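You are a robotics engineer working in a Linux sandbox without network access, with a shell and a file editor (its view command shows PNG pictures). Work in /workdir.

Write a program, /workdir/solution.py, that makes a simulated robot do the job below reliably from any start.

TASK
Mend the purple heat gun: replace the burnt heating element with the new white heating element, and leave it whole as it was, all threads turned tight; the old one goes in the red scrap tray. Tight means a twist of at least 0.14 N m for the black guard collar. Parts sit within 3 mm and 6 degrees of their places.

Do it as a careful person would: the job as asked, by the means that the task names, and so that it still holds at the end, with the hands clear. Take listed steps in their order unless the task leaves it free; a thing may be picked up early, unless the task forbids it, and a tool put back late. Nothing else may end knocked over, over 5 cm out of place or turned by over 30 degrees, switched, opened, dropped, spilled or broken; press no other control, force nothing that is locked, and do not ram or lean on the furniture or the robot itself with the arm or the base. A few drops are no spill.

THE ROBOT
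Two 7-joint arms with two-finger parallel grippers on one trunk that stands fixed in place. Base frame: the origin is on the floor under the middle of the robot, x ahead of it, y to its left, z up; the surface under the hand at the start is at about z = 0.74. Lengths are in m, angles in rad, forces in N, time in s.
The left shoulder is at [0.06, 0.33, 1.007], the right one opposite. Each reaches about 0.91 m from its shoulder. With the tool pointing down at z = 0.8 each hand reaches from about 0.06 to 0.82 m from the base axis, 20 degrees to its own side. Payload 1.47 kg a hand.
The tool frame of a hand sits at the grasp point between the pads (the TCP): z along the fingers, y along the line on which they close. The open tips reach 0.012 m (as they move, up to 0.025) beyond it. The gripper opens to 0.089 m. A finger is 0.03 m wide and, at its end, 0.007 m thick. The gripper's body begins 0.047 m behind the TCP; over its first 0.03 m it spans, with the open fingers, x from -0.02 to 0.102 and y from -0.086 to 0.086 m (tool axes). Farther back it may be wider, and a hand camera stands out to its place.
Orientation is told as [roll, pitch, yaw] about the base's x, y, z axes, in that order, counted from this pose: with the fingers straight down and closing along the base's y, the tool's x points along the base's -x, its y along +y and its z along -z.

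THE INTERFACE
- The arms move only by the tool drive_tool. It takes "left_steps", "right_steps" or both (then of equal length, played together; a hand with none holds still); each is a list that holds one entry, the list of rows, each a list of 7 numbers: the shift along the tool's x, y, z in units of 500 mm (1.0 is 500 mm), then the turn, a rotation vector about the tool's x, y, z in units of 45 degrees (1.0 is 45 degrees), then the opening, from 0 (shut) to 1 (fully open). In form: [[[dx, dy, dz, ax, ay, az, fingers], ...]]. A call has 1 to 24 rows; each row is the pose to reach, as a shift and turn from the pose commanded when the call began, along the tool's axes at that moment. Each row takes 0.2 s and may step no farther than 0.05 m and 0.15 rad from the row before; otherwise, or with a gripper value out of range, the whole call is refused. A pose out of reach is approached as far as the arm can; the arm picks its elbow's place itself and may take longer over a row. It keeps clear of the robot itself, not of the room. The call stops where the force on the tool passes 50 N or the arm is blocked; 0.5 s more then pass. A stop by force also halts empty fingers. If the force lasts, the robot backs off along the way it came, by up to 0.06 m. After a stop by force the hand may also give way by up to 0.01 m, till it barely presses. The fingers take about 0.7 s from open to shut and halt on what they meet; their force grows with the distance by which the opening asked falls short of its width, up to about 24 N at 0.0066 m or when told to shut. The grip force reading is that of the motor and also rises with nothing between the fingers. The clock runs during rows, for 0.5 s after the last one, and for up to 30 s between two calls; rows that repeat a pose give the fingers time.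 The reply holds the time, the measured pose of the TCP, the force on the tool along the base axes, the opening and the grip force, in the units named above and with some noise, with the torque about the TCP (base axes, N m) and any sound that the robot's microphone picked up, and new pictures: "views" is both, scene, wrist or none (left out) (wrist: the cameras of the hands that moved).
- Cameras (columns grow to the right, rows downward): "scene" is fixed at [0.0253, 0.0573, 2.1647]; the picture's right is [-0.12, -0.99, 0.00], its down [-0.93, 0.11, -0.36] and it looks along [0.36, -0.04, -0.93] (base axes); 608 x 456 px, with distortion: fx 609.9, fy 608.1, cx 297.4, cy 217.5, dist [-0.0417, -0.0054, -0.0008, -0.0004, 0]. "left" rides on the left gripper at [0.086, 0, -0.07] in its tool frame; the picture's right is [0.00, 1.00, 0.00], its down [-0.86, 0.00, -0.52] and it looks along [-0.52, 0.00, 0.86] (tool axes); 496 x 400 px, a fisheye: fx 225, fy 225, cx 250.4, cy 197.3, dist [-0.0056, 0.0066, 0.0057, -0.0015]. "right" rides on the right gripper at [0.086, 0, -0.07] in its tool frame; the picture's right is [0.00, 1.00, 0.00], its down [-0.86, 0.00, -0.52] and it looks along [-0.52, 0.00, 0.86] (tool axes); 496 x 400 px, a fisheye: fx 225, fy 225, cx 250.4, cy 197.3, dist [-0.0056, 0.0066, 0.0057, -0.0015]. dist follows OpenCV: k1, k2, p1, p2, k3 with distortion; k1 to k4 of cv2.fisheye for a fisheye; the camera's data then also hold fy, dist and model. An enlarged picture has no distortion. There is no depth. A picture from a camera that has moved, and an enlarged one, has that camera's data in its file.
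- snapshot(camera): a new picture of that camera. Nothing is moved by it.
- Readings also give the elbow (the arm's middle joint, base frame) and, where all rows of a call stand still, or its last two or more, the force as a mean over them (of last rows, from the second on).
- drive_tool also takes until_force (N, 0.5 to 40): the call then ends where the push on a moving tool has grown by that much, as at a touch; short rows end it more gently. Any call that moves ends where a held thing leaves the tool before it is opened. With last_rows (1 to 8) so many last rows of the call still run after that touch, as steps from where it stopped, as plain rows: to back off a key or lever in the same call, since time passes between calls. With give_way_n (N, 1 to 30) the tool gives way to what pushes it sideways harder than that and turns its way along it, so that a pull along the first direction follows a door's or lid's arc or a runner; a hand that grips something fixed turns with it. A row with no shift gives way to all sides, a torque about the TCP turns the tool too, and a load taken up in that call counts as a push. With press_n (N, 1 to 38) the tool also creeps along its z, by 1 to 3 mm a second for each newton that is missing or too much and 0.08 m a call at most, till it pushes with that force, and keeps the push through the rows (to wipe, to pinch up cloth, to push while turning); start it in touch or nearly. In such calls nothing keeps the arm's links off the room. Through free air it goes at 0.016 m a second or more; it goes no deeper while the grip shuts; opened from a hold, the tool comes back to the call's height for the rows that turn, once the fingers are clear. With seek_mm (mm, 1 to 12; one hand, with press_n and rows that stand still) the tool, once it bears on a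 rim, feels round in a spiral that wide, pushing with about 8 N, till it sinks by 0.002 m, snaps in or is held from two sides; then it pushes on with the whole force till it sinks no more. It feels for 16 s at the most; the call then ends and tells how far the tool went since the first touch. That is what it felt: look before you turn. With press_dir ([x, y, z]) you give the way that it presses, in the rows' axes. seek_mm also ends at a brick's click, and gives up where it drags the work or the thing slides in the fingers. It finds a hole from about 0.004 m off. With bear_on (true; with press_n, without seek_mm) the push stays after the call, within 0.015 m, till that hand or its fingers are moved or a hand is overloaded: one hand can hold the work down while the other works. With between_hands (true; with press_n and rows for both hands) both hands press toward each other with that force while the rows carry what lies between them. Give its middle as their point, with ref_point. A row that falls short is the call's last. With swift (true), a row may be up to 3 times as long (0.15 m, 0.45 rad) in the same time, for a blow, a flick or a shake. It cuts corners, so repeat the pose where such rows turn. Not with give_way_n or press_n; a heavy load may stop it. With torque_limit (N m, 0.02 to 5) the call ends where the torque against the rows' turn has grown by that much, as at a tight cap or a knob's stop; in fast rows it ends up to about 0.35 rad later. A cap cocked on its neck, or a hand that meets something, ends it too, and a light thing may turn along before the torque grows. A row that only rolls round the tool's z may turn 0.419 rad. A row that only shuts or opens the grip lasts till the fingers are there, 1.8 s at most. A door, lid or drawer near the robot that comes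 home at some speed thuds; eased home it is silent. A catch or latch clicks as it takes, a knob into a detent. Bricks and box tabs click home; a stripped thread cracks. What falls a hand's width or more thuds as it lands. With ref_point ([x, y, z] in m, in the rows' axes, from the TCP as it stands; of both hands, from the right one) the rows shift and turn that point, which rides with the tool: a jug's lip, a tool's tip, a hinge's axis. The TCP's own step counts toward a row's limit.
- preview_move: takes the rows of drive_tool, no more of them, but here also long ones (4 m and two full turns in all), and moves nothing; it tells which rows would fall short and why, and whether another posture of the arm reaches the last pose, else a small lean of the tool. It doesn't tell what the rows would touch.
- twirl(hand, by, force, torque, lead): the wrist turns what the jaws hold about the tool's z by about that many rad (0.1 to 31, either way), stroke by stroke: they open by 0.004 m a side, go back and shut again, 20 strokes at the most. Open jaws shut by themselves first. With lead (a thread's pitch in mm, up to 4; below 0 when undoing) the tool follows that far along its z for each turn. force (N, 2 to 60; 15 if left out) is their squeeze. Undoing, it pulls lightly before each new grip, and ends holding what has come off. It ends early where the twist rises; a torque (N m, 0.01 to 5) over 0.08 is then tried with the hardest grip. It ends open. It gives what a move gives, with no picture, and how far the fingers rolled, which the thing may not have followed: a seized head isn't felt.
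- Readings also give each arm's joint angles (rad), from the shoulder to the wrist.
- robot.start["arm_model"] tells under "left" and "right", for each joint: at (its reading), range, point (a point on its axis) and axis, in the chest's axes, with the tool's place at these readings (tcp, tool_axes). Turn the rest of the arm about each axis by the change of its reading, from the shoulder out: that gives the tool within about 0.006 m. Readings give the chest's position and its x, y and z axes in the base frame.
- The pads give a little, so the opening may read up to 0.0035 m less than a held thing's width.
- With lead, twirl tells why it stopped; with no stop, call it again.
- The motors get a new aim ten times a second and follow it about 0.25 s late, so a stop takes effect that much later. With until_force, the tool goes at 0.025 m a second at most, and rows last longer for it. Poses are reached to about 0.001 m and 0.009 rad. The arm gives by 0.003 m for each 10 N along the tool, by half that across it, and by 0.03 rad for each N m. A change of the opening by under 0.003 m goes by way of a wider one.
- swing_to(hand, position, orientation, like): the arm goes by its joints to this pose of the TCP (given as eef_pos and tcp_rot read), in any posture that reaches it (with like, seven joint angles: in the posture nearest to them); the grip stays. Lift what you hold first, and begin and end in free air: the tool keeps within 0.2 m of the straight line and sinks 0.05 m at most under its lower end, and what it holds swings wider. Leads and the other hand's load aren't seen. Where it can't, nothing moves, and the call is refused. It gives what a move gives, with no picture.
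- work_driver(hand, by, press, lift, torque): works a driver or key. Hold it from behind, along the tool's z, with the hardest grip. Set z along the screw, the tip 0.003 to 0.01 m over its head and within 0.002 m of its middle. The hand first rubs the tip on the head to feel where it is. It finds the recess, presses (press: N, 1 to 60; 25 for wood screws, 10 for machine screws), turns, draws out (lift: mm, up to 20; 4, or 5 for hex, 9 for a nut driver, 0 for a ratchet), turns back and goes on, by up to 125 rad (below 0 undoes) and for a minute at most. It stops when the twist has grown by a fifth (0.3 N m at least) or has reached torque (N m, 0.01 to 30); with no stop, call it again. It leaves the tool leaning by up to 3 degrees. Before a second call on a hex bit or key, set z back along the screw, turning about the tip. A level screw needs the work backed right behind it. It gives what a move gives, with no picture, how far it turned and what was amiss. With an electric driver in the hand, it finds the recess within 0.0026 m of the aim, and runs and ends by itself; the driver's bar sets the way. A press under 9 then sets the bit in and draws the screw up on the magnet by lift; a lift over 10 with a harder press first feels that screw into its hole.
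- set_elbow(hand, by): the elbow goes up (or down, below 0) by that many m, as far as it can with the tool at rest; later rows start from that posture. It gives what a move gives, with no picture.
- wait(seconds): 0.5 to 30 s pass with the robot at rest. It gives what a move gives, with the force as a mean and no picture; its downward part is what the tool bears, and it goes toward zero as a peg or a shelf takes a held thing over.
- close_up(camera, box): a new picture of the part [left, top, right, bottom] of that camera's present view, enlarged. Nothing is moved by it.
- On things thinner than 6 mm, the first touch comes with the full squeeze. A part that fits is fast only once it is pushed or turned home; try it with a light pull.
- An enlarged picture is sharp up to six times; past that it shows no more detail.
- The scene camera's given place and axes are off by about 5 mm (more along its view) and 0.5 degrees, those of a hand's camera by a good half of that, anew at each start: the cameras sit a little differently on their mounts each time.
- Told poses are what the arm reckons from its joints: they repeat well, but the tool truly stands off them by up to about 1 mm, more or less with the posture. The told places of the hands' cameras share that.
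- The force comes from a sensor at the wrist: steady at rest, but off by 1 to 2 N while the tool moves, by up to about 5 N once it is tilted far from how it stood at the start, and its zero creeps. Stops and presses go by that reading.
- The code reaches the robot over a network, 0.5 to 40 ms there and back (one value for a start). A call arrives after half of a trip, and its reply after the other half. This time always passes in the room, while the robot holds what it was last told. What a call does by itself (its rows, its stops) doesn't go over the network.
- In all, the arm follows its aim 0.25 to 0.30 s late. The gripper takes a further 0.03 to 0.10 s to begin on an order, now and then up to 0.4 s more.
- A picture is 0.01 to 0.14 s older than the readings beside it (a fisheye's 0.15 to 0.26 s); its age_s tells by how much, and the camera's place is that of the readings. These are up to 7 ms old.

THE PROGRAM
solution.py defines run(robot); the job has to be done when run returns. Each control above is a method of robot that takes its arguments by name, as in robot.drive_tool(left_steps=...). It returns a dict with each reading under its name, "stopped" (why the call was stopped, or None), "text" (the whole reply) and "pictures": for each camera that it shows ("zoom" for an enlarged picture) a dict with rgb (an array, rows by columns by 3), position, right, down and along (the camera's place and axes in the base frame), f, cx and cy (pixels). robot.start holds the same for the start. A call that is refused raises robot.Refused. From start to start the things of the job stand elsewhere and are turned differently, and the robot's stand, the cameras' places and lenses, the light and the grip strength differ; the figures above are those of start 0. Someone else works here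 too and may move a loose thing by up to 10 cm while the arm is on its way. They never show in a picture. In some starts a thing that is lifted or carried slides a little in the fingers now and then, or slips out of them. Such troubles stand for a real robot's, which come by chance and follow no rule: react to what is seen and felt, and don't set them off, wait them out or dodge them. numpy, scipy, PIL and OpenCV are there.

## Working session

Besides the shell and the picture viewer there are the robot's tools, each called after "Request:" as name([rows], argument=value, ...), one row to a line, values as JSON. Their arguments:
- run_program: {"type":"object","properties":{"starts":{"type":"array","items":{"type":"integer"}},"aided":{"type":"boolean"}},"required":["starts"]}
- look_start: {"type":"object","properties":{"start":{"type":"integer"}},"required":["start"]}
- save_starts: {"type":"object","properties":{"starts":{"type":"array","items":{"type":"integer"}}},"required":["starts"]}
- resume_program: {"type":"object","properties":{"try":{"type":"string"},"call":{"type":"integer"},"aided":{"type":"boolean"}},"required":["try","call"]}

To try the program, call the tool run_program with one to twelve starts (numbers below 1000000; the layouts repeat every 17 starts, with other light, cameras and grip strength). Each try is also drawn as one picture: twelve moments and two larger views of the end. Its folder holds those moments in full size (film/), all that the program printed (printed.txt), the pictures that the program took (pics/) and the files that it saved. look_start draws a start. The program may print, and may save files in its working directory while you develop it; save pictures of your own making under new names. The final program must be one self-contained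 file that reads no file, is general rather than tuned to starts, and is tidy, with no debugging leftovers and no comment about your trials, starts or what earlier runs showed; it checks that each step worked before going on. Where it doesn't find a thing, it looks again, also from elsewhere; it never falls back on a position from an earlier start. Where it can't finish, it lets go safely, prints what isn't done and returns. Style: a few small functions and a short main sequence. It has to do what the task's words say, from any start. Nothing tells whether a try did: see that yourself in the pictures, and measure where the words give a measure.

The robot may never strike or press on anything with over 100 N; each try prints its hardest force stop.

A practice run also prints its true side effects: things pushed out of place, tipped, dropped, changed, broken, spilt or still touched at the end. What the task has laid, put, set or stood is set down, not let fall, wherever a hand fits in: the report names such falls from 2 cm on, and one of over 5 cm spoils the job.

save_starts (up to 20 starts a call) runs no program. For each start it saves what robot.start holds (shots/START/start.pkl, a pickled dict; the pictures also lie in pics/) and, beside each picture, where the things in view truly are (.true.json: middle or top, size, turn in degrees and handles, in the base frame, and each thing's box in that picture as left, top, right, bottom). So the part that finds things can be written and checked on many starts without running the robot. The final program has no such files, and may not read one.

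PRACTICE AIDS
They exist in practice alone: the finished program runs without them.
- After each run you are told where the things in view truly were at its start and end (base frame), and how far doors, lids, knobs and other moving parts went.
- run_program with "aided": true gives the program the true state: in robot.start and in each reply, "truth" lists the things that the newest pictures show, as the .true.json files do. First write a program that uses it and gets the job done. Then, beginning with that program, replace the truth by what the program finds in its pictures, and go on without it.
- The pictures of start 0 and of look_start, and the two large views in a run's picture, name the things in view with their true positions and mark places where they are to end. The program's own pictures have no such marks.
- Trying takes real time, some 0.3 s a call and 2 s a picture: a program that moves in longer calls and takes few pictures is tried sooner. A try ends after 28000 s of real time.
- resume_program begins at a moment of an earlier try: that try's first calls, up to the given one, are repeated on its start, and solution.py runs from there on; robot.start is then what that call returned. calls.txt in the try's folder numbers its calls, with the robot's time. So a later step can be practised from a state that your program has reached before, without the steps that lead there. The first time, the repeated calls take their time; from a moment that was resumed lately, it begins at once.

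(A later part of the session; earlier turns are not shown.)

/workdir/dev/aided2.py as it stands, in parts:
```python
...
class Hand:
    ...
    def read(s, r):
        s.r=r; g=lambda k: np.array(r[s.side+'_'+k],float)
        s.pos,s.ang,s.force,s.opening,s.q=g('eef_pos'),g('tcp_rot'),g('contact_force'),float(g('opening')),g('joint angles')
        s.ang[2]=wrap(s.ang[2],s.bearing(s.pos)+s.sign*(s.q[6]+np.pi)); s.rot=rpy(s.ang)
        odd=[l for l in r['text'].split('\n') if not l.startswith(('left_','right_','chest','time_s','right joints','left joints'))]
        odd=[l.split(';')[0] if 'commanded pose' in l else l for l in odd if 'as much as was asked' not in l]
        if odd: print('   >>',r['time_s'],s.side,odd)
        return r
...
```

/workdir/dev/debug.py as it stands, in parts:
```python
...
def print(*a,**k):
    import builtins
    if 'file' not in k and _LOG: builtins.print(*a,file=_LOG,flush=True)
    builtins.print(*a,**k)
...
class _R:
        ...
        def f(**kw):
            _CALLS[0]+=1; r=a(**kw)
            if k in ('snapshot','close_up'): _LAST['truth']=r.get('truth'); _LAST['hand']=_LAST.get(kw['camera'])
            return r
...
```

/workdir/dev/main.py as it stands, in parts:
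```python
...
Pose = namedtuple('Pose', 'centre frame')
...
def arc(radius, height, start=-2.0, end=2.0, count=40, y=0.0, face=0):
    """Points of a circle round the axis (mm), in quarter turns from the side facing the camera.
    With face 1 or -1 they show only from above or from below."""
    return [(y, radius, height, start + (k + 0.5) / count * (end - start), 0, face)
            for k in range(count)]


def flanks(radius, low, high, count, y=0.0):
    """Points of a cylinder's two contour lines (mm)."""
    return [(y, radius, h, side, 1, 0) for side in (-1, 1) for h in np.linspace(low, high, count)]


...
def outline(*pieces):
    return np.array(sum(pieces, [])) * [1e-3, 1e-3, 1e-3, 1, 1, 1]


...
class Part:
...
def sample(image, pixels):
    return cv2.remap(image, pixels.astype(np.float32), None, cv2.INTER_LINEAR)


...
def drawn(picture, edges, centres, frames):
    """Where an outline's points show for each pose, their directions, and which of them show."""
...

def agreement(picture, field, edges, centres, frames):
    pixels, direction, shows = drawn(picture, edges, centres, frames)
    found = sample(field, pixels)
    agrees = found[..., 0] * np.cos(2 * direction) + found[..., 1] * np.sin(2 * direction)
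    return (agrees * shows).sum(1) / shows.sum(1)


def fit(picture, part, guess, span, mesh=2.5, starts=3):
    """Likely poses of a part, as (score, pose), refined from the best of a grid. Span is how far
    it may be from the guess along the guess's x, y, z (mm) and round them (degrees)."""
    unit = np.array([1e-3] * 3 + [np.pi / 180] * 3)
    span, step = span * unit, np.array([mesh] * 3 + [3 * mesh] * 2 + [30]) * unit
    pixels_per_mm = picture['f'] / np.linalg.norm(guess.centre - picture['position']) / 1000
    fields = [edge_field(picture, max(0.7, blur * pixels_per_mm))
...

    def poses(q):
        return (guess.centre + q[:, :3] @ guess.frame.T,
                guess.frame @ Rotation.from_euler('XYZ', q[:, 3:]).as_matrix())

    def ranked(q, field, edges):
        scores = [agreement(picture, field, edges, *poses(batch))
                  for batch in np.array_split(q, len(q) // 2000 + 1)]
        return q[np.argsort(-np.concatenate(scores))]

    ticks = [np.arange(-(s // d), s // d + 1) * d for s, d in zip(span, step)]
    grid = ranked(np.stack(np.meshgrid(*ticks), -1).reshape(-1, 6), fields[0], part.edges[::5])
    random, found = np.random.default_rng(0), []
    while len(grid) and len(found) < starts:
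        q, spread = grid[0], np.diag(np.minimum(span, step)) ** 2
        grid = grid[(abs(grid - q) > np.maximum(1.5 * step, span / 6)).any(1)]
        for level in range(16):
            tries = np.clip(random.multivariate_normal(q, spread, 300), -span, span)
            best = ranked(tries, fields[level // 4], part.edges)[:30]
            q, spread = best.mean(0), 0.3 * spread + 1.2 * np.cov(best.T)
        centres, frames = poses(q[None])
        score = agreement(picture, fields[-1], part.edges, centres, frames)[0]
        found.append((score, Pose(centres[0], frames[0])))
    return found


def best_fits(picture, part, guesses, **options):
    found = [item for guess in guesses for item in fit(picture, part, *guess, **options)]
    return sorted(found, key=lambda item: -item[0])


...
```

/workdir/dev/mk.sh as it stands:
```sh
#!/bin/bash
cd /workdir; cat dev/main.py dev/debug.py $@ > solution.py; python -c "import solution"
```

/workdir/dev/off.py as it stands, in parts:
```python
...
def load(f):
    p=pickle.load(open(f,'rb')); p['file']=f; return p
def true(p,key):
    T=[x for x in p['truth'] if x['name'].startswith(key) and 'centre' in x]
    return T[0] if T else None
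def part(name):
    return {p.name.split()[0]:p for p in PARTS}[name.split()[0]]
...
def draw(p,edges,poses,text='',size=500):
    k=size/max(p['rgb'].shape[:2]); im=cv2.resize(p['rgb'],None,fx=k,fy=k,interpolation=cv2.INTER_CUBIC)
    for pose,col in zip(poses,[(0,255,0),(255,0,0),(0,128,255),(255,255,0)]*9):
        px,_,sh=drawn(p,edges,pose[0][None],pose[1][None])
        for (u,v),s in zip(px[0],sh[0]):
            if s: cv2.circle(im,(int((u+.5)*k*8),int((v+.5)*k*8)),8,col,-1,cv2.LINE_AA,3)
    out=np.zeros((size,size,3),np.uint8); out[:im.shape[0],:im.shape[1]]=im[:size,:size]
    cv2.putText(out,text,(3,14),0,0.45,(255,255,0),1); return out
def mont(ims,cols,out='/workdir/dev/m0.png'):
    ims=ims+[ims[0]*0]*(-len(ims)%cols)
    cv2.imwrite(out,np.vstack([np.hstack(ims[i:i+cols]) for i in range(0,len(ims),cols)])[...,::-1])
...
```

```bash
cd /workdir && nproc && python - <<'P'
s=open('dev/main.py').read()
s=s.replace('''def agreement(picture, field, edges, centres, frames):
    pixels, direction, shows = drawn(picture, edges, centres, frames)
    found = sample(field, pixels)
    agrees = found[..., 0] * np.cos(2 * direction) + found[..., 1] * np.sin(2 * direction)
    return (agrees * shows).sum(1) / shows.sum(1)
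''','''def agreement(picture, field, edges, centres, frames):
    pixels, direction, shows = drawn(picture, edges, centres, frames)
    found = sample(field, pixels)
    agrees = found[..., 0] * np.cos(2 * direction) + found[..., 1] * np.sin(2 * direction)
    return (agrees * shows).sum(1) / shows.sum(1)


def trust(picture, part, centres, frames):
    """Below 1 for an element seen nearly end-on, as its rings then all fit on any one edge."""
    eye = picture['position'] - centres
    sine = np.linalg.norm(np.cross(eye, frames[..., 2]), axis=1) / np.linalg.norm(eye, axis=1)
    return np.minimum(1, sine / 0.38) if part.pinned else 1
''')
s=s.replace('''    def poses(q):
        return (guess.centre + q[:, :3] @ guess.frame.T,
                guess.frame @ Rotation.from_euler('XYZ', q[:, 3:]).as_matrix())

    def ranked(q, field, edges):
        scores = [agreement(picture, field, edges, *poses(batch))
                  for batch in np.array_split(q, len(q) // 2000 + 1)]
        return q[np.argsort(-np.concatenate(scores))]
''','''    def poses(q):
        return (guess.centre + q[:, :3] @ guess.frame.T,
                guess.frame @ Rotation.from_euler('XYZ', q[:, 3:]).as_matrix())

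    def scores(q, field, edges):
        tried = poses(q)
        return agreement(picture, field, edges, *tried) * trust(picture, part, *tried)

    def ranked(q, field, edges):
        batches = np.array_split(q, len(q) // 2000 + 1)
        return q[np.argsort(-np.concatenate([scores(b, field, edges) for b in batches]))]
''')
s=s.replace('''        centres, frames = poses(q[None])
        score = agreement(picture, fields[-1], part.edges, centres, frames)[0]
        found.append((score, Pose(centres[0], frames[0])))
''','''        centres, frames = poses(q[None])
        found.append((scores(q[None], fields[-1], part.edges)[0], Pose(centres[0], frames[0])))
''')
open('dev/main.py','w').write(s)
P
cat > dev/h1.py <<'P'
# re-fit the wide hold pictures and compare with the truth
from off import *
from multiprocessing import Pool
cv2.setNumThreads(1)
KEY={'collar':'black guard','tube':'steel','burnt':'burnt','white':'white'}
def job(f):
    p=load(f)
    if 'measure_hold' not in p.get('who','') or len(p['guesses'])!=2: return None
    pt=part(p['tag']); T=true(p,KEY[p['tag'].split()[0]])
    if not T: return None
    gs=[(Pose(*g),s) for g,s in p['guesses']]
    gerr=np.linalg.norm(gs[1][0].centre-T['centre'])*1000
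    out=best_fits(p,pt,gs,**p['kw'])
    e=[np.linalg.norm(o[1].centre-T['centre'])*1000 for o in out]
    good=[o[0] for o,x in zip(out,e) if x<3.5]; bad=[o[0] for o,x in zip(out,e) if x>6]
    return f[14:-4],gerr,np.linalg.norm(p['out'][0][1][0]-T['centre'])*1000,e[0],max(good+[0]),max(bad+[0])
if __name__=='__main__':
    fs=sorted(sum([glob.glob('/workdir/runs/'+a+'/*.pkl') for a in sys.argv[1:]],[]))
    fs=[f for f in fs if int(f.split('/')[-1][:3])<110]
    with Pool(3) as P:
        for r in P.imap(job,fs):
            if r: print('%-28s guess %4.1f old %4.1f new %4.1f good %.2f bad %.2f %s'%(*r,'<<<' if r[3]>4 else '<' if r[4]-r[5]<0.2 else ''),flush=True)
P
cd dev && (OMP_NUM_THREADS=1 nohup python h1.py '026*' > /tmp/h1.out 2>&1 &)
```

```text
2
```

Request:
resume_program(try="026_start23", call=134, aided=false)

```text
start 23: the program ran to its end; ended at 712 s after 305 calls; force stops 0; side effects: none; picture: runs/027_start23/film.png
truly, at the start (base frame, m): steel nozzle tube middle [0.545, -0.03, 0.899], turned -90.0 degrees; white heating element middle [0.552, 0.113, 0.753], turned 106.0 degrees; black guard collar middle [0.545, -0.03, 0.87], turned -90.0 degrees; burnt heating element middle [0.545, -0.03, 0.89], turned -90.0 degrees; red scrap tray top [0.535, -0.325, 0.744], turned -90.0 degrees; purple heat gun middle [0.545, -0.087, 0.81], turned -90.0 degrees; spares block middle [0.535, 0.18, 0.749], turned -90.0 degrees
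truly, at the end (base frame, m): steel nozzle tube middle [0.375, 0.031, 0.773], turned -98.0 degrees; white heating element middle [0.376, -0.061, 0.77], turned 169.0 degrees; black guard collar middle [0.376, 0.182, 0.755], turned -99.0 degrees; burnt heating element middle [0.545, -0.031, 0.89], turned -90.0 degrees; red scrap tray top [0.535, -0.325, 0.744], turned -90.0 degrees; purple heat gun middle [0.545, -0.088, 0.81], turned -90.0 degrees; spares block middle [0.535, 0.18, 0.749], turned -90.0 degrees; heat gun leaflet middle [0.74, 0.211, 0.873], turned -98.0 degrees; red scrap tray middle [0.535, -0.325, 0.757], turned -90.0 degrees
TROUBLE ('the right hand does not reach [ 0.534 -0.032  0.966]',) scrap call 185
Trouble: the right hand does not reach [ 0.534 -0.032  0.966]
{'sy': [0, 0, 0, 0, 9, 9], 'sr': [2, 3, 0, 0, 9, 9], 'sx': [1, 9, 0, 0, 9, 9], 'sp': [0, 0, 9, 9, 0, 9]}
```

```bash
cd /workdir; grep -v travel runs/027_start23/log.txt | cut -c1-170 | head -120; cat /tmp/h1.out
```

```text
== step 4 put the burnt element in the tray call 138 t 314.1
001 t320 r burnt  1.26 [0.5441, -0.0325, 0.8898] d[-1.  -1.4  0.3] [-0.  -0.5 -0. ]  | 1s confirm<scrap
   >> 326.9 right ['heard: snap'] drive<fingers<scrap
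T sy latched True A 3 STUCK [4.1, 4.9, 5.3, 5.0] [0.6, 1.1, -5.7] 27.9
T sr latched True A 3 STUCK [4.4, 5.4, 5.3, 5.3] [-0.1, 0.9, -6.0] 27.6
   >> 355.2 right ['heard: pop'] drive<fingers<scrap
   >> 356.3 right ['heard: snap'] drive<scrap
   >> 360.0 right ['heard: pop'] rows<sx<scrap
T sx latched True A 1  [0.1, 0.7] [0.7, 4.4, -1.4] 27.7
   >> 363.0 right ['heard: snap'] drive<scrap
   >> 367.3 right ['heard: pop'] drive<fingers<scrap
   >> 368.4 right ['heard: snap'] drive<scrap
   >> 374.1 right ['heard: pop'] rows<sp<scrap
T sp latched True A 2  [0.4, 3.0, -0.3] [1.4, 3.7, -0.4] 28.3
   >> 376.2 right ['heard: snap'] drive<scrap
TROUBLE ('the right hand does not reach [ 0.534 -0.032  0.966]',) scrap call 185
Trouble: the right hand does not reach [ 0.534 -0.032  0.966]
== step 4 put the burnt element in the tray call 188 t 383.8
002 t388 r burnt  1.23 [0.5449, -0.0321, 0.89] d[0.9 0.3 0.2] [-0.   0.3 -0. ]  | 1s confirm<scrap
   >> 396.4 right ['heard: pop'] rows<scrap
T sy latched True A 0  [0.5] [0.4, 1.7, -1.7] 28.4
   >> 399.4 right ['heard: snap'] drive<scrap
   >> 408.9 right ['heard: pop'] rows<sr<scrap
T sr latched True A 2  [3.9, 4.1, 0.2] [0.7, 1.0, -1.4] 27.9
   >> 412.1 right ['heard: snap'] drive<scrap
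   >> 419.5 right ['heard: pop'] rows<sx<scrap
T sx latched True A 1  [3.9, -0.5] [0.8, 3.6, -0.7] 27.8
   >> 422.9 right ['heard: snap'] drive<scrap
   >> 427.8 right ['heard: pop'] rows<scrap
T sp latched True A 0  [1.7] [0.5, 3.9, -2.9] 27.9
   >> 430.9 right ['heard: snap'] drive<scrap
003 t434 r burnt  1.25 [0.545, -0.0316, 0.8898] d[ 0.   0.5 -0.2] [-0.  0. -0.]  | 1s confirm<scrap
   >> 444.4 right ['heard: pop'] rows<scrap
T sy latched True A 0  [1.3] [0.4, 2.4, -2.5] 28.0
   >> 447.4 right ['heard: snap'] drive<scrap
   >> 458.7 right ['heard: pop'] rows<sr<scrap
T sr latched True A 3  [4.0, 5.7, 5.6, 0.4] [0.5, 1.4, -1.6] 27.7
   >> 462.2 right ['heard: snap'] drive<scrap
T sx latched True A 3 STUCK [4.7, 5.3, 5.5, 5.2] [0.5, 0.8, -6.4] 27.6
   >> 481.2 right ['heard: pop'] rows<scrap
T sp latched True A 0  [1.0] [0.4, 1.4, -2.2] 28.0
   >> 484.2 right ['heard: snap'] drive<scrap
004 t487 r burnt  1.26 [0.5452, -0.0315, 0.8899] d[0.2 0.1 0.1] [ 0.1 -0.   0. ]  | 1s confirm<scrap
   >> 497.8 right ['heard: pop'] rows<scrap
T sy latched True A 0  [0.8] [0.9, 0.7, -2.0] 28.1
   >> 500.8 right ['heard: snap'] drive<scrap
   >> 506.4 right ['heard: pop'] rows<scrap
T sr latched True A 0  [0.6] [0.7, 1.3, -1.8] 27.8
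   >> 509.4 right ['heard: snap'] drive<scrap
   >> 514.8 right ['heard: pop'] rows<scrap
T sx latched True A 0  [0.8] [0.7, 1.3, -2.0] 28.2
   >> 518.0 right ['heard: snap'] drive<scrap
   >> 521.6 right ['heard: pop'] drive<fingers<scrap
   >> 522.8 right ['heard: snap'] drive<scrap
T sp latched True A 3 STUCK [-1.8, 5.8, 4.9, 4.2] [2.5, 1.0, -5.4] 27.8
005 t536 r burnt  1.23 [0.5442, -0.0317, 0.89] d[-1.  -0.2  0. ] [-0.1 -0.1  0. ]  | 1s confirm<scrap
   >> 546.8 right ['heard: pop'] rows<scrap
T sy latched True A 0  [1.0] [0.8, 1.5, -2.2] 27.8
   >> 549.8 right ['heard: snap'] drive<scrap
   >> 555.4 right ['heard: pop'] rows<scrap
T sr latched True A 0  [1.3] [0.3, 2.1, -2.5] 27.5
   >> 558.4 right ['heard: snap'] drive<scrap
   >> 563.8 right ['heard: pop'] rows<scrap
T sx latched True A 0  [0.5] [0.5, 2.2, -1.7] 27.3
   >> 566.8 right ['heard: snap'] drive<scrap
T sp latched True A 3 STUCK [4.6, 5.4, 4.2, 4.4] [2.6, 0.7, -5.6] 27.7
006 t584 r burnt  1.22 [0.5436, -0.0316, 0.8898] d[-0.6  0.  -0.2] [ 0.   0.2 -0. ]  | 1s confirm<scrap
   >> 590.8 right ['heard: pop'] drive<fingers<scrap
   >> 592.0 right ['heard: snap'] drive<scrap
T sy latched True A 3 STUCK [0.6, 6.2, 5.4, 5.9] [0.7, 1.0, -7.1] 27.6
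   >> 605.8 right ['heard: pop'] drive<fingers<scrap
   >> 606.9 right ['heard: snap'] drive<scrap
T sr latched True A 3 STUCK [0.3, 5.5, 5.2, 4.4] [-0.1, -0.6, -5.6] 28.2
T sx latched True A 3 STUCK [6.1, 5.7, 5.4, 5.8] [0.4, 1.6, -7.0] 28.1
   >> 636.5 right ['heard: pop'] rows<scrap
T sp latched True A 0  [1.1] [0.3, 0.9, -2.3] 28.1
   >> 639.5 right ['heard: snap'] drive<scrap
007 t642 r burnt  1.24 [0.5453, -0.0314, 0.8897] d[ 1.7  0.3 -0.1] [-0. -0.  0.]  | 1s confirm<scrap
   >> 649.2 right ['heard: pop'] drive<fingers<scrap
   >> 650.4 right ['heard: snap'] drive<scrap
T sy latched True A 3 STUCK [0.2, 5.3, 5.9, 5.3] [0.7, 1.2, -6.5] 27.9
   >> 664.2 right ['heard: pop'] drive<fingers<scrap
   >> 665.6 right ['heard: snap'] drive<scrap
T sr latched True A 3 STUCK [5.8, 5.2, 5.4, 5.2] [-0.8, -0.2, -6.4] 27.6
T sx latched True A 3 STUCK [5.9, 5.7, 5.4, 5.3] [0.4, 1.1, -6.5] 27.7
   >> 693.9 right ['heard: pop'] drive<fingers<scrap
   >> 695.0 right ['heard: snap'] drive<scrap
T sp latched True A 3 STUCK [0.4, 5.5, 5.1, 4.9] [2.1, 1.1, -6.1] 28.0
008 t708 r burnt  1.23 [0.5443, -0.032, 0.8904] d[-1.  -0.6  0.7] [ 0.1 -0.   0. ]  | 1s confirm<scrap
{'sy': [0, 0, 0, 0, 9, 9], 'sr': [2, 3, 0, 0, 9, 9], 'sx': [1, 9, 0, 0, 9, 9], 'sp': [0, 0, 9, 9, 0, 9]}
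026_start10/014_white        guess  1.2 old 27.3 new  0.8 good 1.09 bad 0.66 
026_start10/017_collar       guess  0.7 old  0.3 new  0.3 good 1.17 bad 0.68 
026_start10/020_tube         guess  0.6 old  0.6 new  0.6 good 1.51 bad 0.90 
026_start10/023_burnt        guess  2.2 old  1.5 new  1.5 good 0.98 bad 0.45 
026_start10/030_white        guess  1.3 old 16.6 new  2.2 good 1.13 bad 0.68 
026_start10/036_white        guess  0.7 old  1.6 new  1.6 good 1.33 bad 0.52 
026_start10/039_white        guess  1.1 old  1.7 new  1.7 good 1.17 bad 0.54 
026_start10/041_white        guess  1.7 old 38.7 new  1.7 good 1.12 bad 0.52 
026_start10/043_white        guess 38.7 old  1.7 new  1.7 good 1.26 bad 0.57 
026_start10/046_white        guess  1.1 old  2.4 new  2.4 good 1.40 bad 0.54 
026_start10/049_white        guess  1.7 old  1.3 new  1.3 good 1.18 bad 0.55 
026_start10/051_white        guess  1.7 old 38.9 new  1.7 good 1.13 bad 0.53 
026_start10/053_white        guess 38.9 old  1.9 new  1.9 good 1.24 bad 0.63 
026_start10/056_white        guess  1.5 old  1.9 new  1.9 good 1.37 bad 0.54 
026_start10/059_white        guess  1.7 old  1.5 new  1.5 good 1.17 bad 0.59 
026_start10/061_white        guess  1.5 old 39.0 new  1.3 good 1.13 bad 0.56 
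026_start10/063_white        guess 39.4 old  1.3 new  1.3 good 1.18 bad 0.82 
026_start10/066_white        guess  1.3 old  1.5 new  1.5 good 1.39 bad 0.57 
026_start10/069_white        guess  1.5 old  1.3 new  1.3 good 1.20 bad 0.55 
026_start10/071_white        guess  1.4 old 38.4 new  1.5 good 1.17 bad 0.53 
026_start10/073_white        guess 38.6 old  1.3 new  1.3 good 1.28 bad 0.50 
026_start10/076_white        guess  1.3 old  2.3 new  2.3 good 1.40 bad 0.53 
026_start10/079_white        guess  1.4 old  1.1 new  1.1 good 1.21 bad 0.54 
026_start10/081_white        guess  1.9 old 39.0 new  1.9 good 1.15 bad 0.49 
026_start10/083_white        guess 38.6 old  1.3 new  1.3 good 1.27 bad 0.49 
026_start10/086_white        guess  0.9 old  2.1 new  2.1 good 1.37 bad 0.55 
026_start10/089_white        guess  1.7 old  1.1 new  1.1 good 1.20 bad 0.55 
026_start10/091_white        guess  1.7 old 37.6 new  1.8 good 1.14 bad 0.56 
026_start10/093_white        guess 38.2 old  1.9 new  1.9 good 1.26 bad 0.56 
026_start12/018_white        guess  1.8 old 14.9 new  2.1 good 0.72 bad 0.53 <
026_start12/021_collar       guess  1.8 old  1.2 new  1.2 good 1.16 bad 0.75 
026_start12/024_tube         guess  1.2 old  0.3 new  0.3 good 1.53 bad 0.99 
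026_start12/027_burnt        guess  2.4 old  1.9 new  1.9 good 0.73 bad 0.45 
026_start12/085_burnt        guess 74.9 old 76.2 new 75.4 good 0.00 bad 0.82 <<<
026_start12/087_burnt        guess 179.6 old 175.4 new 170.1 good 0.00 bad 0.65 <<<
026_start12/093_burnt        guess 75.0 old 72.7 new 74.8 good 0.00 bad 0.83 <<<
026_start12/095_burnt        guess 178.5 old 171.1 new 170.7 good 0.00 bad 0.69 <<<
026_start12/104_burnt        guess 74.2 old 69.3 new 74.1 good 0.00 bad 0.86 <<<
026_start14/014_white        guess  0.9 old 26.0 new  0.9 good 0.92 bad 0.57 
026_start14/016_white        guess 29.1 old 18.1 new 11.2 good 0.00 bad 0.60 <<<
026_start14/022_white        guess  1.0 old 25.8 new  1.3 good 1.01 bad 0.00 
026_start14/024_white        guess 27.1 old 31.7 new 14.0 good 0.00 bad 0.45 <<<
026_start14/026_white        guess 27.9 old 18.5 new  8.6 good 0.00 bad 0.51 <<<
026_start14/033_white        guess  1.4 old 21.8 new  1.5 good 0.91 bad 0.55 
026_start14/036_collar       guess  0.7 old  0.6 new  0.6 good 1.15 bad 0.62 
026_start14/039_tube         guess  0.6 old  0.4 new  0.4 good 1.57 bad 0.95 
026_start14/042_burnt        guess  1.8 old  1.4 new  1.4 good 0.74 bad 0.43 
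026_start14/050_white        guess  2.1 old 24.8 new  1.7 good 0.96 bad 0.46 
026_start14/052_white        guess 20.3 old 21.0 new  1.6 good 0.86 bad 0.61 
026_start14/058_white        guess  1.5 old 18.5 new  1.5 good 1.02 bad 0.46 
026_start14/064_white        guess  1.4 old 17.8 new  1.2 good 1.00 bad 0.45 
026_start14/070_white        guess  0.8 old  1.5 new  1.5 good 1.01 bad 0.46 
026_start14/073_white        guess  1.2 old 17.4 new  1.0 good 1.00 bad 0.64 
026_start14/079_white        guess  1.6 old 17.2 new  0.9 good 1.00 bad 0.63 
026_start14/085_white        guess  1.1 old 17.8 new  1.3 good 1.03 bad 0.46 
026_start14/091_white        guess  1.0 old 16.3 new  0.9 good 1.00 bad 0.45 
026_start14/097_white        guess  1.2 old 16.7 new  1.3 good 0.99 bad 0.46 
026_start14/103_white        guess  1.6 old 17.3 new  1.3 good 1.00 bad 0.47 
026_start14/109_white        guess  1.9 old 18.0 new  1.9 good 1.00 bad 0.64 
026_start15/017_white        guess  1.5 old 20.5 new  1.3 good 1.04 bad 0.47 
026_start15/020_collar       guess  0.5 old  1.3 new  1.3 good 1.37 bad 0.85 
026_start15/026_burnt        guess  2.1 old  1.9 new  1.9 good 0.87 bad 0.47 
026_start15/033_white        guess  0.6 old 27.7 new  1.8 good 1.03 bad 0.56 
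026_start15/035_white        guess 23.3 old 22.2 new  5.4 good 0.00 bad 0.64 <<<
026_start15/042_white        guess  1.8 old  1.9 new  1.9 good 1.14 bad 0.47 
026_start15/045_white        guess  1.3 old  2.4 new  2.4 good 0.89 bad 0.47 
026_start15/048_white        guess  0.5 old  2.1 new  2.1 good 1.05 bad 0.50 
026_start15/050_white        guess  1.7 old 38.8 new  1.3 good 1.15 bad 0.46 
026_start15/052_white        guess 37.8 old 28.7 new  8.4 good 0.43 bad 0.47 <<<
026_start15/054_white        guess 34.0 old 24.1 new 18.9 good 0.00 bad 0.35 <<<
026_start15/056_white        guess 17.6 old 21.6 new  7.7 good 0.00 bad 0.50 <<<
026_start15/058_white        guess 22.1 old 22.8 new  7.4 good 0.00 bad 0.43 <<<
026_start15/060_white        guess 22.9 old 54.4 new  7.4 good 0.00 bad 0.48 <<<
026_start23/017_white        guess  1.7 old 16.5 new  1.6 good 1.12 bad 0.00 
026_start23/020_collar       guess  1.7 old  1.2 new  1.2 good 1.30 bad 0.81 
026_start23/023_tube         guess  0.5 old  1.0 new  1.0 good 1.61 bad 1.10 
026_start33/015_white        guess  1.6 old 22.2 new  1.6 good 1.10 bad 0.68 
026_start33/018_collar       guess  0.8 old  1.4 new  1.4 good 1.14 bad 0.75 
026_start33/021_tube         guess  0.8 old  1.8 new  1.8 good 1.53 bad 0.99 
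026_start33/024_burnt        guess  1.2 old  1.8 new  1.8 good 0.65 bad 0.44 
026_start33/031_white        guess  0.9 old 28.2 new  1.7 good 0.69 bad 0.65 <
026_start33/033_white        guess 28.6 old 46.8 new 12.6 good 0.00 bad 0.53 <<<
026_start33/035_white        guess 52.3 old 44.4 new 40.6 good 0.00 bad 0.47 <<<
026_start33/037_white        guess 49.5 old 54.9 new 35.5 good 0.00 bad 0.49 <<<
026_start33/039_white        guess 59.7 old 73.9 new 50.1 good 0.00 bad 0.38 <<<
026_start33/041_white        guess 80.5 old 77.0 new 78.9 good 0.00 bad 0.34 <<<
026_start33/043_white        guess 79.5 old 76.6 new 65.7 good 0.00 bad 0.34 <<<
026_start35/027_white        guess  8.0 old 28.2 new  1.6 good 0.83 bad 0.57 
026_start35/029_white        guess 25.4 old 16.3 new  7.4 good 0.00 bad 0.70 <<<
026_start35/035_white        guess  1.4 old  1.6 new  1.6 good 1.17 bad 0.63 
026_start35/038_collar       guess  0.4 old  0.6 new  0.6 good 1.36 bad 0.80 
026_start35/041_tube         guess  0.9 old  0.6 new  0.6 good 1.60 bad 1.01 
026_start35/044_burnt        guess  1.5 old  2.2 new  2.2 good 0.83 bad 0.46 
026_start35/048_white        guess  2.0 old  2.5 new  2.5 good 1.18 bad 0.49 
026_start35/051_white        guess  1.9 old  1.8 new  1.8 good 1.06 bad 0.68 
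026_start35/053_white        guess  1.9 old 39.4 new  1.6 good 1.10 bad 0.00 
026_start35/055_white        guess 39.7 old 60.9 new 58.6 good 0.00 bad 0.41 <<<
026_start35/061_white        guess  1.9 old  2.0 new  2.0 good 1.12 bad 0.50 
026_start35/064_white        guess  1.6 old  1.9 new  1.9 good 1.02 bad 0.53 
026_start35/066_white        guess  2.3 old 39.4 new  2.2 good 1.15 bad 0.00 
026_start35/068_white        guess 38.9 old  1.6 new  1.7 good 0.91 bad 0.47 
026_start35/071_white        guess  2.6 old 34.7 new  2.6 good 1.05 bad 0.69 
026_start35/073_white        guess 39.6 old 10.1 new 10.8 good 0.00 bad 0.65 <<<
026_start35/079_white        guess  2.5 old  2.7 new  2.7 good 1.01 bad 0.46 
026_start35/082_white        guess  2.1 old  2.2 new  2.2 good 1.08 bad 0.52 
026_start35/084_white        guess  2.3 old 39.2 new  2.1 good 1.11 bad 0.65 
026_start35/086_white        guess 41.6 old  3.4 new  2.5 good 0.86 bad 0.63 
026_start35/092_white        guess  1.6 old 18.4 new  2.3 good 1.06 bad 0.72 
026_start35/098_white        guess  2.3 old  2.6 new  2.6 good 1.05 bad 0.50 
026_start35/101_white        guess  1.8 old  1.5 new  1.5 good 1.06 bad 0.52 
026_start35/103_white        guess  1.6 old 39.0 new  1.4 good 1.12 bad 0.63 
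026_start35/105_white        guess 39.1 old  0.9 new  1.8 good 0.83 bad 0.48 
026_start35/107_white        guess  6.4 old 31.4 new  8.8 good 0.32 bad 0.50 <<<
026_start8/017_white         guess  2.8 old 29.6 new  1.8 good 0.91 bad 0.62 
026_start8/019_white         guess 34.7 old 11.0 new 10.6 good 0.00 bad 0.70 <<<
026_start8/025_white         guess  1.4 old  1.0 new  1.0 good 1.11 bad 0.67 
026_start8/028_collar        guess  1.1 old  0.5 new  0.5 good 1.35 bad 0.80 
026_start8/031_tube          guess  0.8 old  0.7 new  0.7 good 1.59 bad 1.02 
026_start8/034_burnt         guess  3.3 old  2.5 new  2.5 good 0.82 bad 0.49 
026_start8/038_white         guess  1.4 old  2.0 new  2.0 good 1.29 bad 0.51 
026_start8/041_white         guess  1.0 old  2.5 new  2.5 good 1.14 bad 0.55 
026_start8/043_white         guess  1.9 old 38.8 new  2.2 good 1.16 bad 0.00 
026_start8/045_white         guess 39.5 old  5.8 new  1.8 good 0.93 bad 0.59 
026_start8/051_white         guess  1.4 old 22.8 new  2.4 good 1.04 bad 0.64 
026_start8/053_white         guess 31.4 old  8.5 new 11.9 good 0.00 bad 0.66 <<<
026_start8/062_white         guess  1.2 old  1.5 new  1.5 good 1.11 bad 0.48 
026_start8/065_white         guess  3.1 old  2.3 new  2.3 good 1.12 bad 0.62 
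026_start8/067_white         guess  1.9 old 40.5 new  2.0 good 1.14 bad 0.60 
026_start8/069_white         guess 41.3 old  2.0 new  2.0 good 0.97 bad 0.59 
026_start8/072_white         guess  1.3 old 16.3 new  1.6 good 1.18 bad 0.59 
026_start8/078_white         guess  1.5 old  2.5 new  2.5 good 1.19 bad 0.49 
026_start8/081_white         guess  1.5 old  2.9 new  2.9 good 1.08 bad 0.51 
026_start8/083_white         guess  2.2 old 39.5 new  2.1 good 1.13 bad 0.64 
026_start8/085_white         guess 40.6 old  1.8 new  1.8 good 0.92 bad 0.57 
026_start8/088_white         guess  0.7 old 21.5 new  2.5 good 1.10 bad 0.69 
026_start8/094_white         guess  1.0 old  1.6 new  1.6 good 1.15 bad 0.50 
```

```bash
cd /workdir && ls runs/027_start23/film runs/026_start23/pics | head -70; python - <<'P'
from PIL import Image
im=Image.open('/workdir/runs/027_start23/film.png'); print(im.size)
P
```

```text
runs/026_start23/pics:
000_left.json
000_left.png
000_right.json
000_right.png
000_scene.json
000_scene.png
002_left.json
002_left.png
004_right.json
004_right.png
005_left.json
005_left.png
006_right.json
006_right.png
007_left.json
007_left.png
008_right.json
008_right.png
013_zoom.json
013_zoom.png
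023_zoom.json
023_zoom.png
025_zoom.json
025_zoom.png
028_zoom.json
028_zoom.png
030_zoom.json
030_zoom.png
033_zoom.json
033_zoom.png
035_zoom.json
035_zoom.png
045_zoom.json
045_zoom.png
048_zoom.json
048_zoom.png
050_zoom.json
050_zoom.png
053_zoom.json
053_zoom.png
055_zoom.json
055_zoom.png
057_zoom.json
057_zoom.png
062_zoom.json
062_zoom.png
063_zoom.json
063_zoom.png
070_zoom.json
070_zoom.png
085_zoom.json
085_zoom.png
086_zoom.json
086_zoom.png
110_zoom.json
110_zoom.png
123_zoom.json
123_zoom.png
124_zoom.json
124_zoom.png
138_zoom.json
138_zoom.png
152_zoom.json
152_zoom.png
153_zoom.json
153_zoom.png
168_zoom.json
168_zoom.png
183_zoom.json
(1280, 1000)
```

View /workdir/runs/027_start23/film.png

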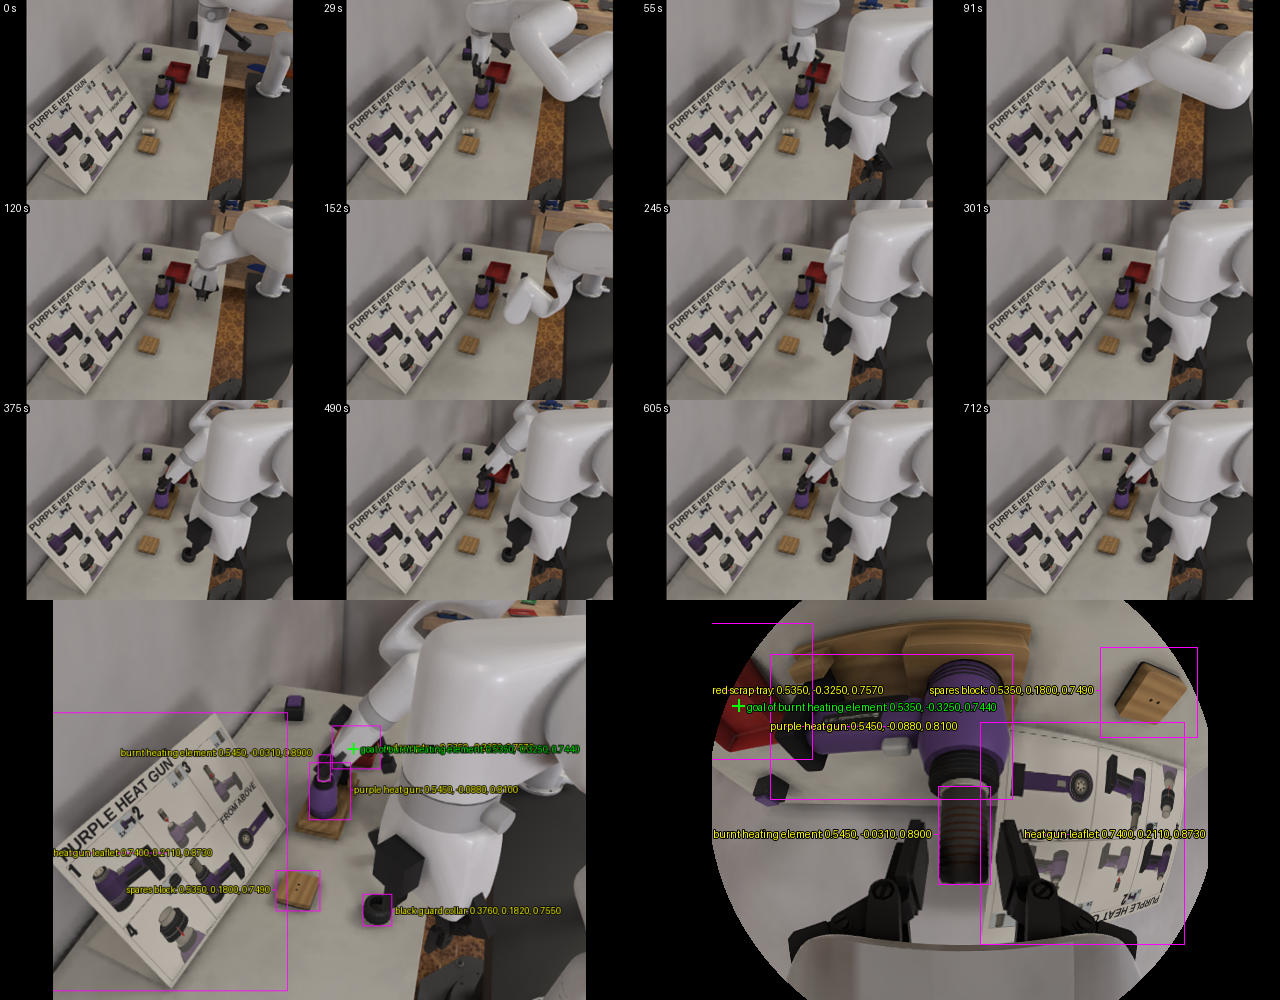

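```bash
cd /workdir && python - <<'P'
import json,glob
for f in sorted(glob.glob('shots/*/pics/000_scene.true.json'))[:2]:
    d=json.load(open(f))
    for t in (d if isinstance(d,list) else d.get('things',d)):
        print({k:v for k,v in t.items() if k!='box'})
P
cd dev; python - <<'P'
from off import *
ims=[]
for f in ['/workdir/runs/026_start23/025_burnt.pkl','/workdir/runs/026_start10/041_white.pkl']:
    p=load(f); g=true(p,'purple'); T=true(p,'burnt')
    gun=np.array([0.545,-0.03,0.74]) if '23' in f else np.array([0.595,0.07,0.74])
    E=outline(arc(29,30),arc(29,60),arc(29,90),arc(29,100),flanks(29,20,100,17),arc(20.6,126))
    ims.append(draw(p,E,[(gun,np.eye(3))],'',700))
mont(ims,2)
P
```

```text
{'name': 'steel nozzle tube', 'centre': [0.595, -0.08, 0.899], 'size': [0.041, 0.041, 0.066], 'yaw': -90.0, 'tilt': 0, 'foot_top_z': [0.866, 0.932]}
{'name': 'white heating element', 'centre': [0.503, -0.054, 0.753], 'size': [0.026, 0.026, 0.061], 'yaw': -177.0, 'tilt': 90, 'foot_top_z': [0.74, 0.766]}
{'name': 'black guard collar', 'centre': [0.595, -0.08, 0.87], 'size': [0.054, 0.054, 0.03], 'yaw': -90.0, 'tilt': 0, 'foot_top_z': [0.855, 0.885]}
{'name': 'burnt heating element', 'centre': [0.595, -0.08, 0.89], 'size': [0.026, 0.026, 0.061], 'yaw': -90.0, 'tilt': 0, 'foot_top_z': [0.859, 0.92]}
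{'name': 'red scrap tray', 'top': [0.585, -0.375, 0.744], 'size': [0.14, 0.11], 'yaw': -90.0}
{'name': 'purple heat gun', 'centre': [0.595, -0.137, 0.81], 'size': [0.175, 0.062, 0.12], 'yaw': -90.0, 'tilt': 0, 'foot_top_z': [0.75, 0.87]}
{'name': 'spares block', 'centre': [0.585, 0.13, 0.749], 'size': [0.07, 0.07, 0.018], 'yaw': -90.0, 'tilt': 0, 'foot_top_z': [0.74, 0.758]}
{'name': 'red scrap tray', 'centre': [0.585, -0.375, 0.757], 'size': [0.15, 0.12, 0.035], 'yaw': -90.0, 'tilt': 0, 'foot_top_z': [0.74, 0.775]}
{'name': 'steel nozzle tube', 'centre': [0.545, 0.02, 0.899], 'size': [0.041, 0.041, 0.066], 'yaw': -90.0, 'tilt': 0, 'foot_top_z': [0.866, 0.932]}
{'name': 'white heating element', 'centre': [0.429, -0.053, 0.753], 'size': [0.026, 0.026, 0.061], 'yaw': -174.0, 'tilt': 90, 'foot_top_z': [0.74, 0.766]}
{'name': 'black guard collar', 'centre': [0.545, 0.02, 0.87], 'size': [0.054, 0.054, 0.03], 'yaw': -90.0, 'tilt': 0, 'foot_top_z': [0.855, 0.885]}
{'name': 'burnt heating element', 'centre': [0.545, 0.02, 0.89], 'size': [0.026, 0.026, 0.061], 'yaw': -90.0, 'tilt': 0, 'foot_top_z': [0.859, 0.92]}
{'name': 'red scrap tray', 'top': [0.535, -0.275, 0.744], 'size': [0.14, 0.11], 'yaw': -90.0}
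{'name': 'purple heat gun', 'centre': [0.545, -0.037, 0.81], 'size': [0.175, 0.062, 0.12], 'yaw': -90.0, 'tilt': 0, 'foot_top_z': [0.75, 0.87]}
{'name': 'spares block', 'centre': [0.535, 0.23, 0.749], 'size': [0.07, 0.07, 0.018], 'yaw': -90.0, 'tilt': 0, 'foot_top_z': [0.74, 0.758]}
```

View /workdir/dev/m0.png

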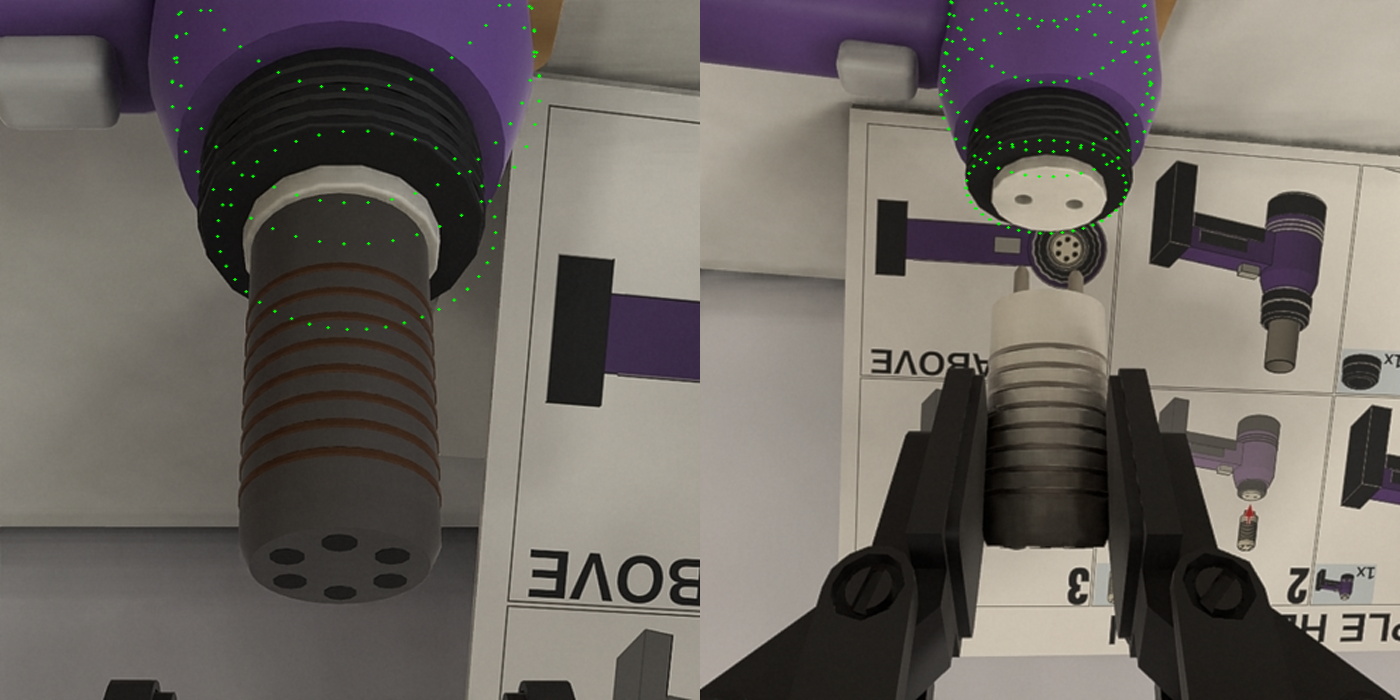

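```bash
cd /workdir && grep -n "grasp r burnt" -B8 runs/026_start12/log.txt | sed -n '10,24p' | cut -c1-200; python - <<'P'
import pickle,glob,numpy as np
for f in sorted(glob.glob('/workdir/runs/02[126]*/state1.pk')):
    print(f[14:26],np.degrees(np.arctan2(*pickle.load(open(f,'rb'))['bench']['handle'][1::-1])).round(),end='; ')
P
```

```text
--
152-   travel l [0.384 0.36  1.025] [0.   0.   0.69] 21s [-0.  -0.5 -0.1  2.4 -0.   1.3 -2.5] search<pick<fetch<scrap
153-080 t641 l burnt  0.24 [0.2727, 0.2353, 0.7759] d[-111.1 -124.7   20.9] [180. -90.   0.] err [-265.3  511.3    8.9] tilt 114 yaw -179.0 | 6s spy<search<pick<fetch<scrap
154-   travel r [ 0.384 -0.12   1.025] [ 0.    0.   -0.02] 12s [ 0.3 -0.3  0.3  2.2  0.1  1.3 -2.6] search<pick<fetch<scrap
155-081 t652 r burnt  0.53 [0.2625, -0.1061, 0.7686] d[-121.4   13.9   13.6] [180. -90.   0.] err [-275.5  169.9    1.6] tilt 114 yaw -179.0 | 5s spy<search<pick<fetch<scrap
156-082 t652 r burnt  0.37 [0.2629, -0.1055, 0.7685] d[ 0.4  0.6 13.5] [180. -90.   0.] err [-275.1  170.5    1.5] tilt 114 yaw -179.0 | 4s spy<search<pick<fetch<scrap
157-083 t652 r burnt  1.30 [0.3693, -0.0945, 0.7535] d[ 5.3 22.9 -1.5] [94.2  1.3  0. ] err [-168.7  181.5  -13.5] tilt 114 yaw -179.0 | 4s spy<search<pick<fetch<scrap
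158-   travel r [ 0.37  -0.106  0.821] [ 0.   0.  -1.5] 12s [ 0.1 -0.   0.6  2.6  0.   0.6 -1. ] pick<fetch<scrap
159-084 t677 r burnt  1.15 [0.3699, -0.0938, 0.7533] d[ 0.6  0.7 -1.7] [ 94.8   0.1 -33.6] err [-168.1  182.2  -13.7] tilt 114 yaw -179.0 | 3s confirm<pick<fetch<scrap
160:   grasp r burnt element [0.3756, -0.1054, 0.7697] [-0.29  0.   -1.48] open 0.0256 load -0.2 room -0.0196 clutter 0
--
174-== step 4 put the burnt element in the tray call 303 t 753.9
175-   travel r [ 0.363 -0.274  0.868] [ 0.   -0.61  0.  ] 11s [ 0.2 -0.7 -0.2  3.2 -1.2  0.1 -2.1] pick<fetch<scrap
176-089 t766 r burnt  0.10 [0.3676, -0.2756, 0.7756] d[-6.2 -5.9  3.1] [-0.  0.  0.] err [-170.4    0.4    8.6] tilt 114 yaw -179.0 | 2s confirm<pick<fetch<scrap
177-   travel r [ 0.374 -0.27   1.025] [ 0.    0.   -0.41] 8s [ 0.7 -0.6 -0.4  2.4 -0.2  1.3 -2.3] search<pick<fetch<scrap
021_start23/ -103.0; 021_start26/ -113.0; 021_start30/ -100.0; 021_start33/ -91.0; 022_start23/ -107.0; 022_start33/ -93.0; 022_start34/ -84.0; 022_start35/ -107.0; 022_start36/ -106.0; 022_start38/ -106.0; 022_start39/ -107.0; 022_start41/ -100.0; 026_start10/ -102.0; 026_start12/ -100.0; 026_start14/ -107.0; 026_start15/ -89.0; 026_start23/ -107.0; 026_start33/ -92.0; 026_start35/ -108.0; 026_start8/s -113.0; 
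```

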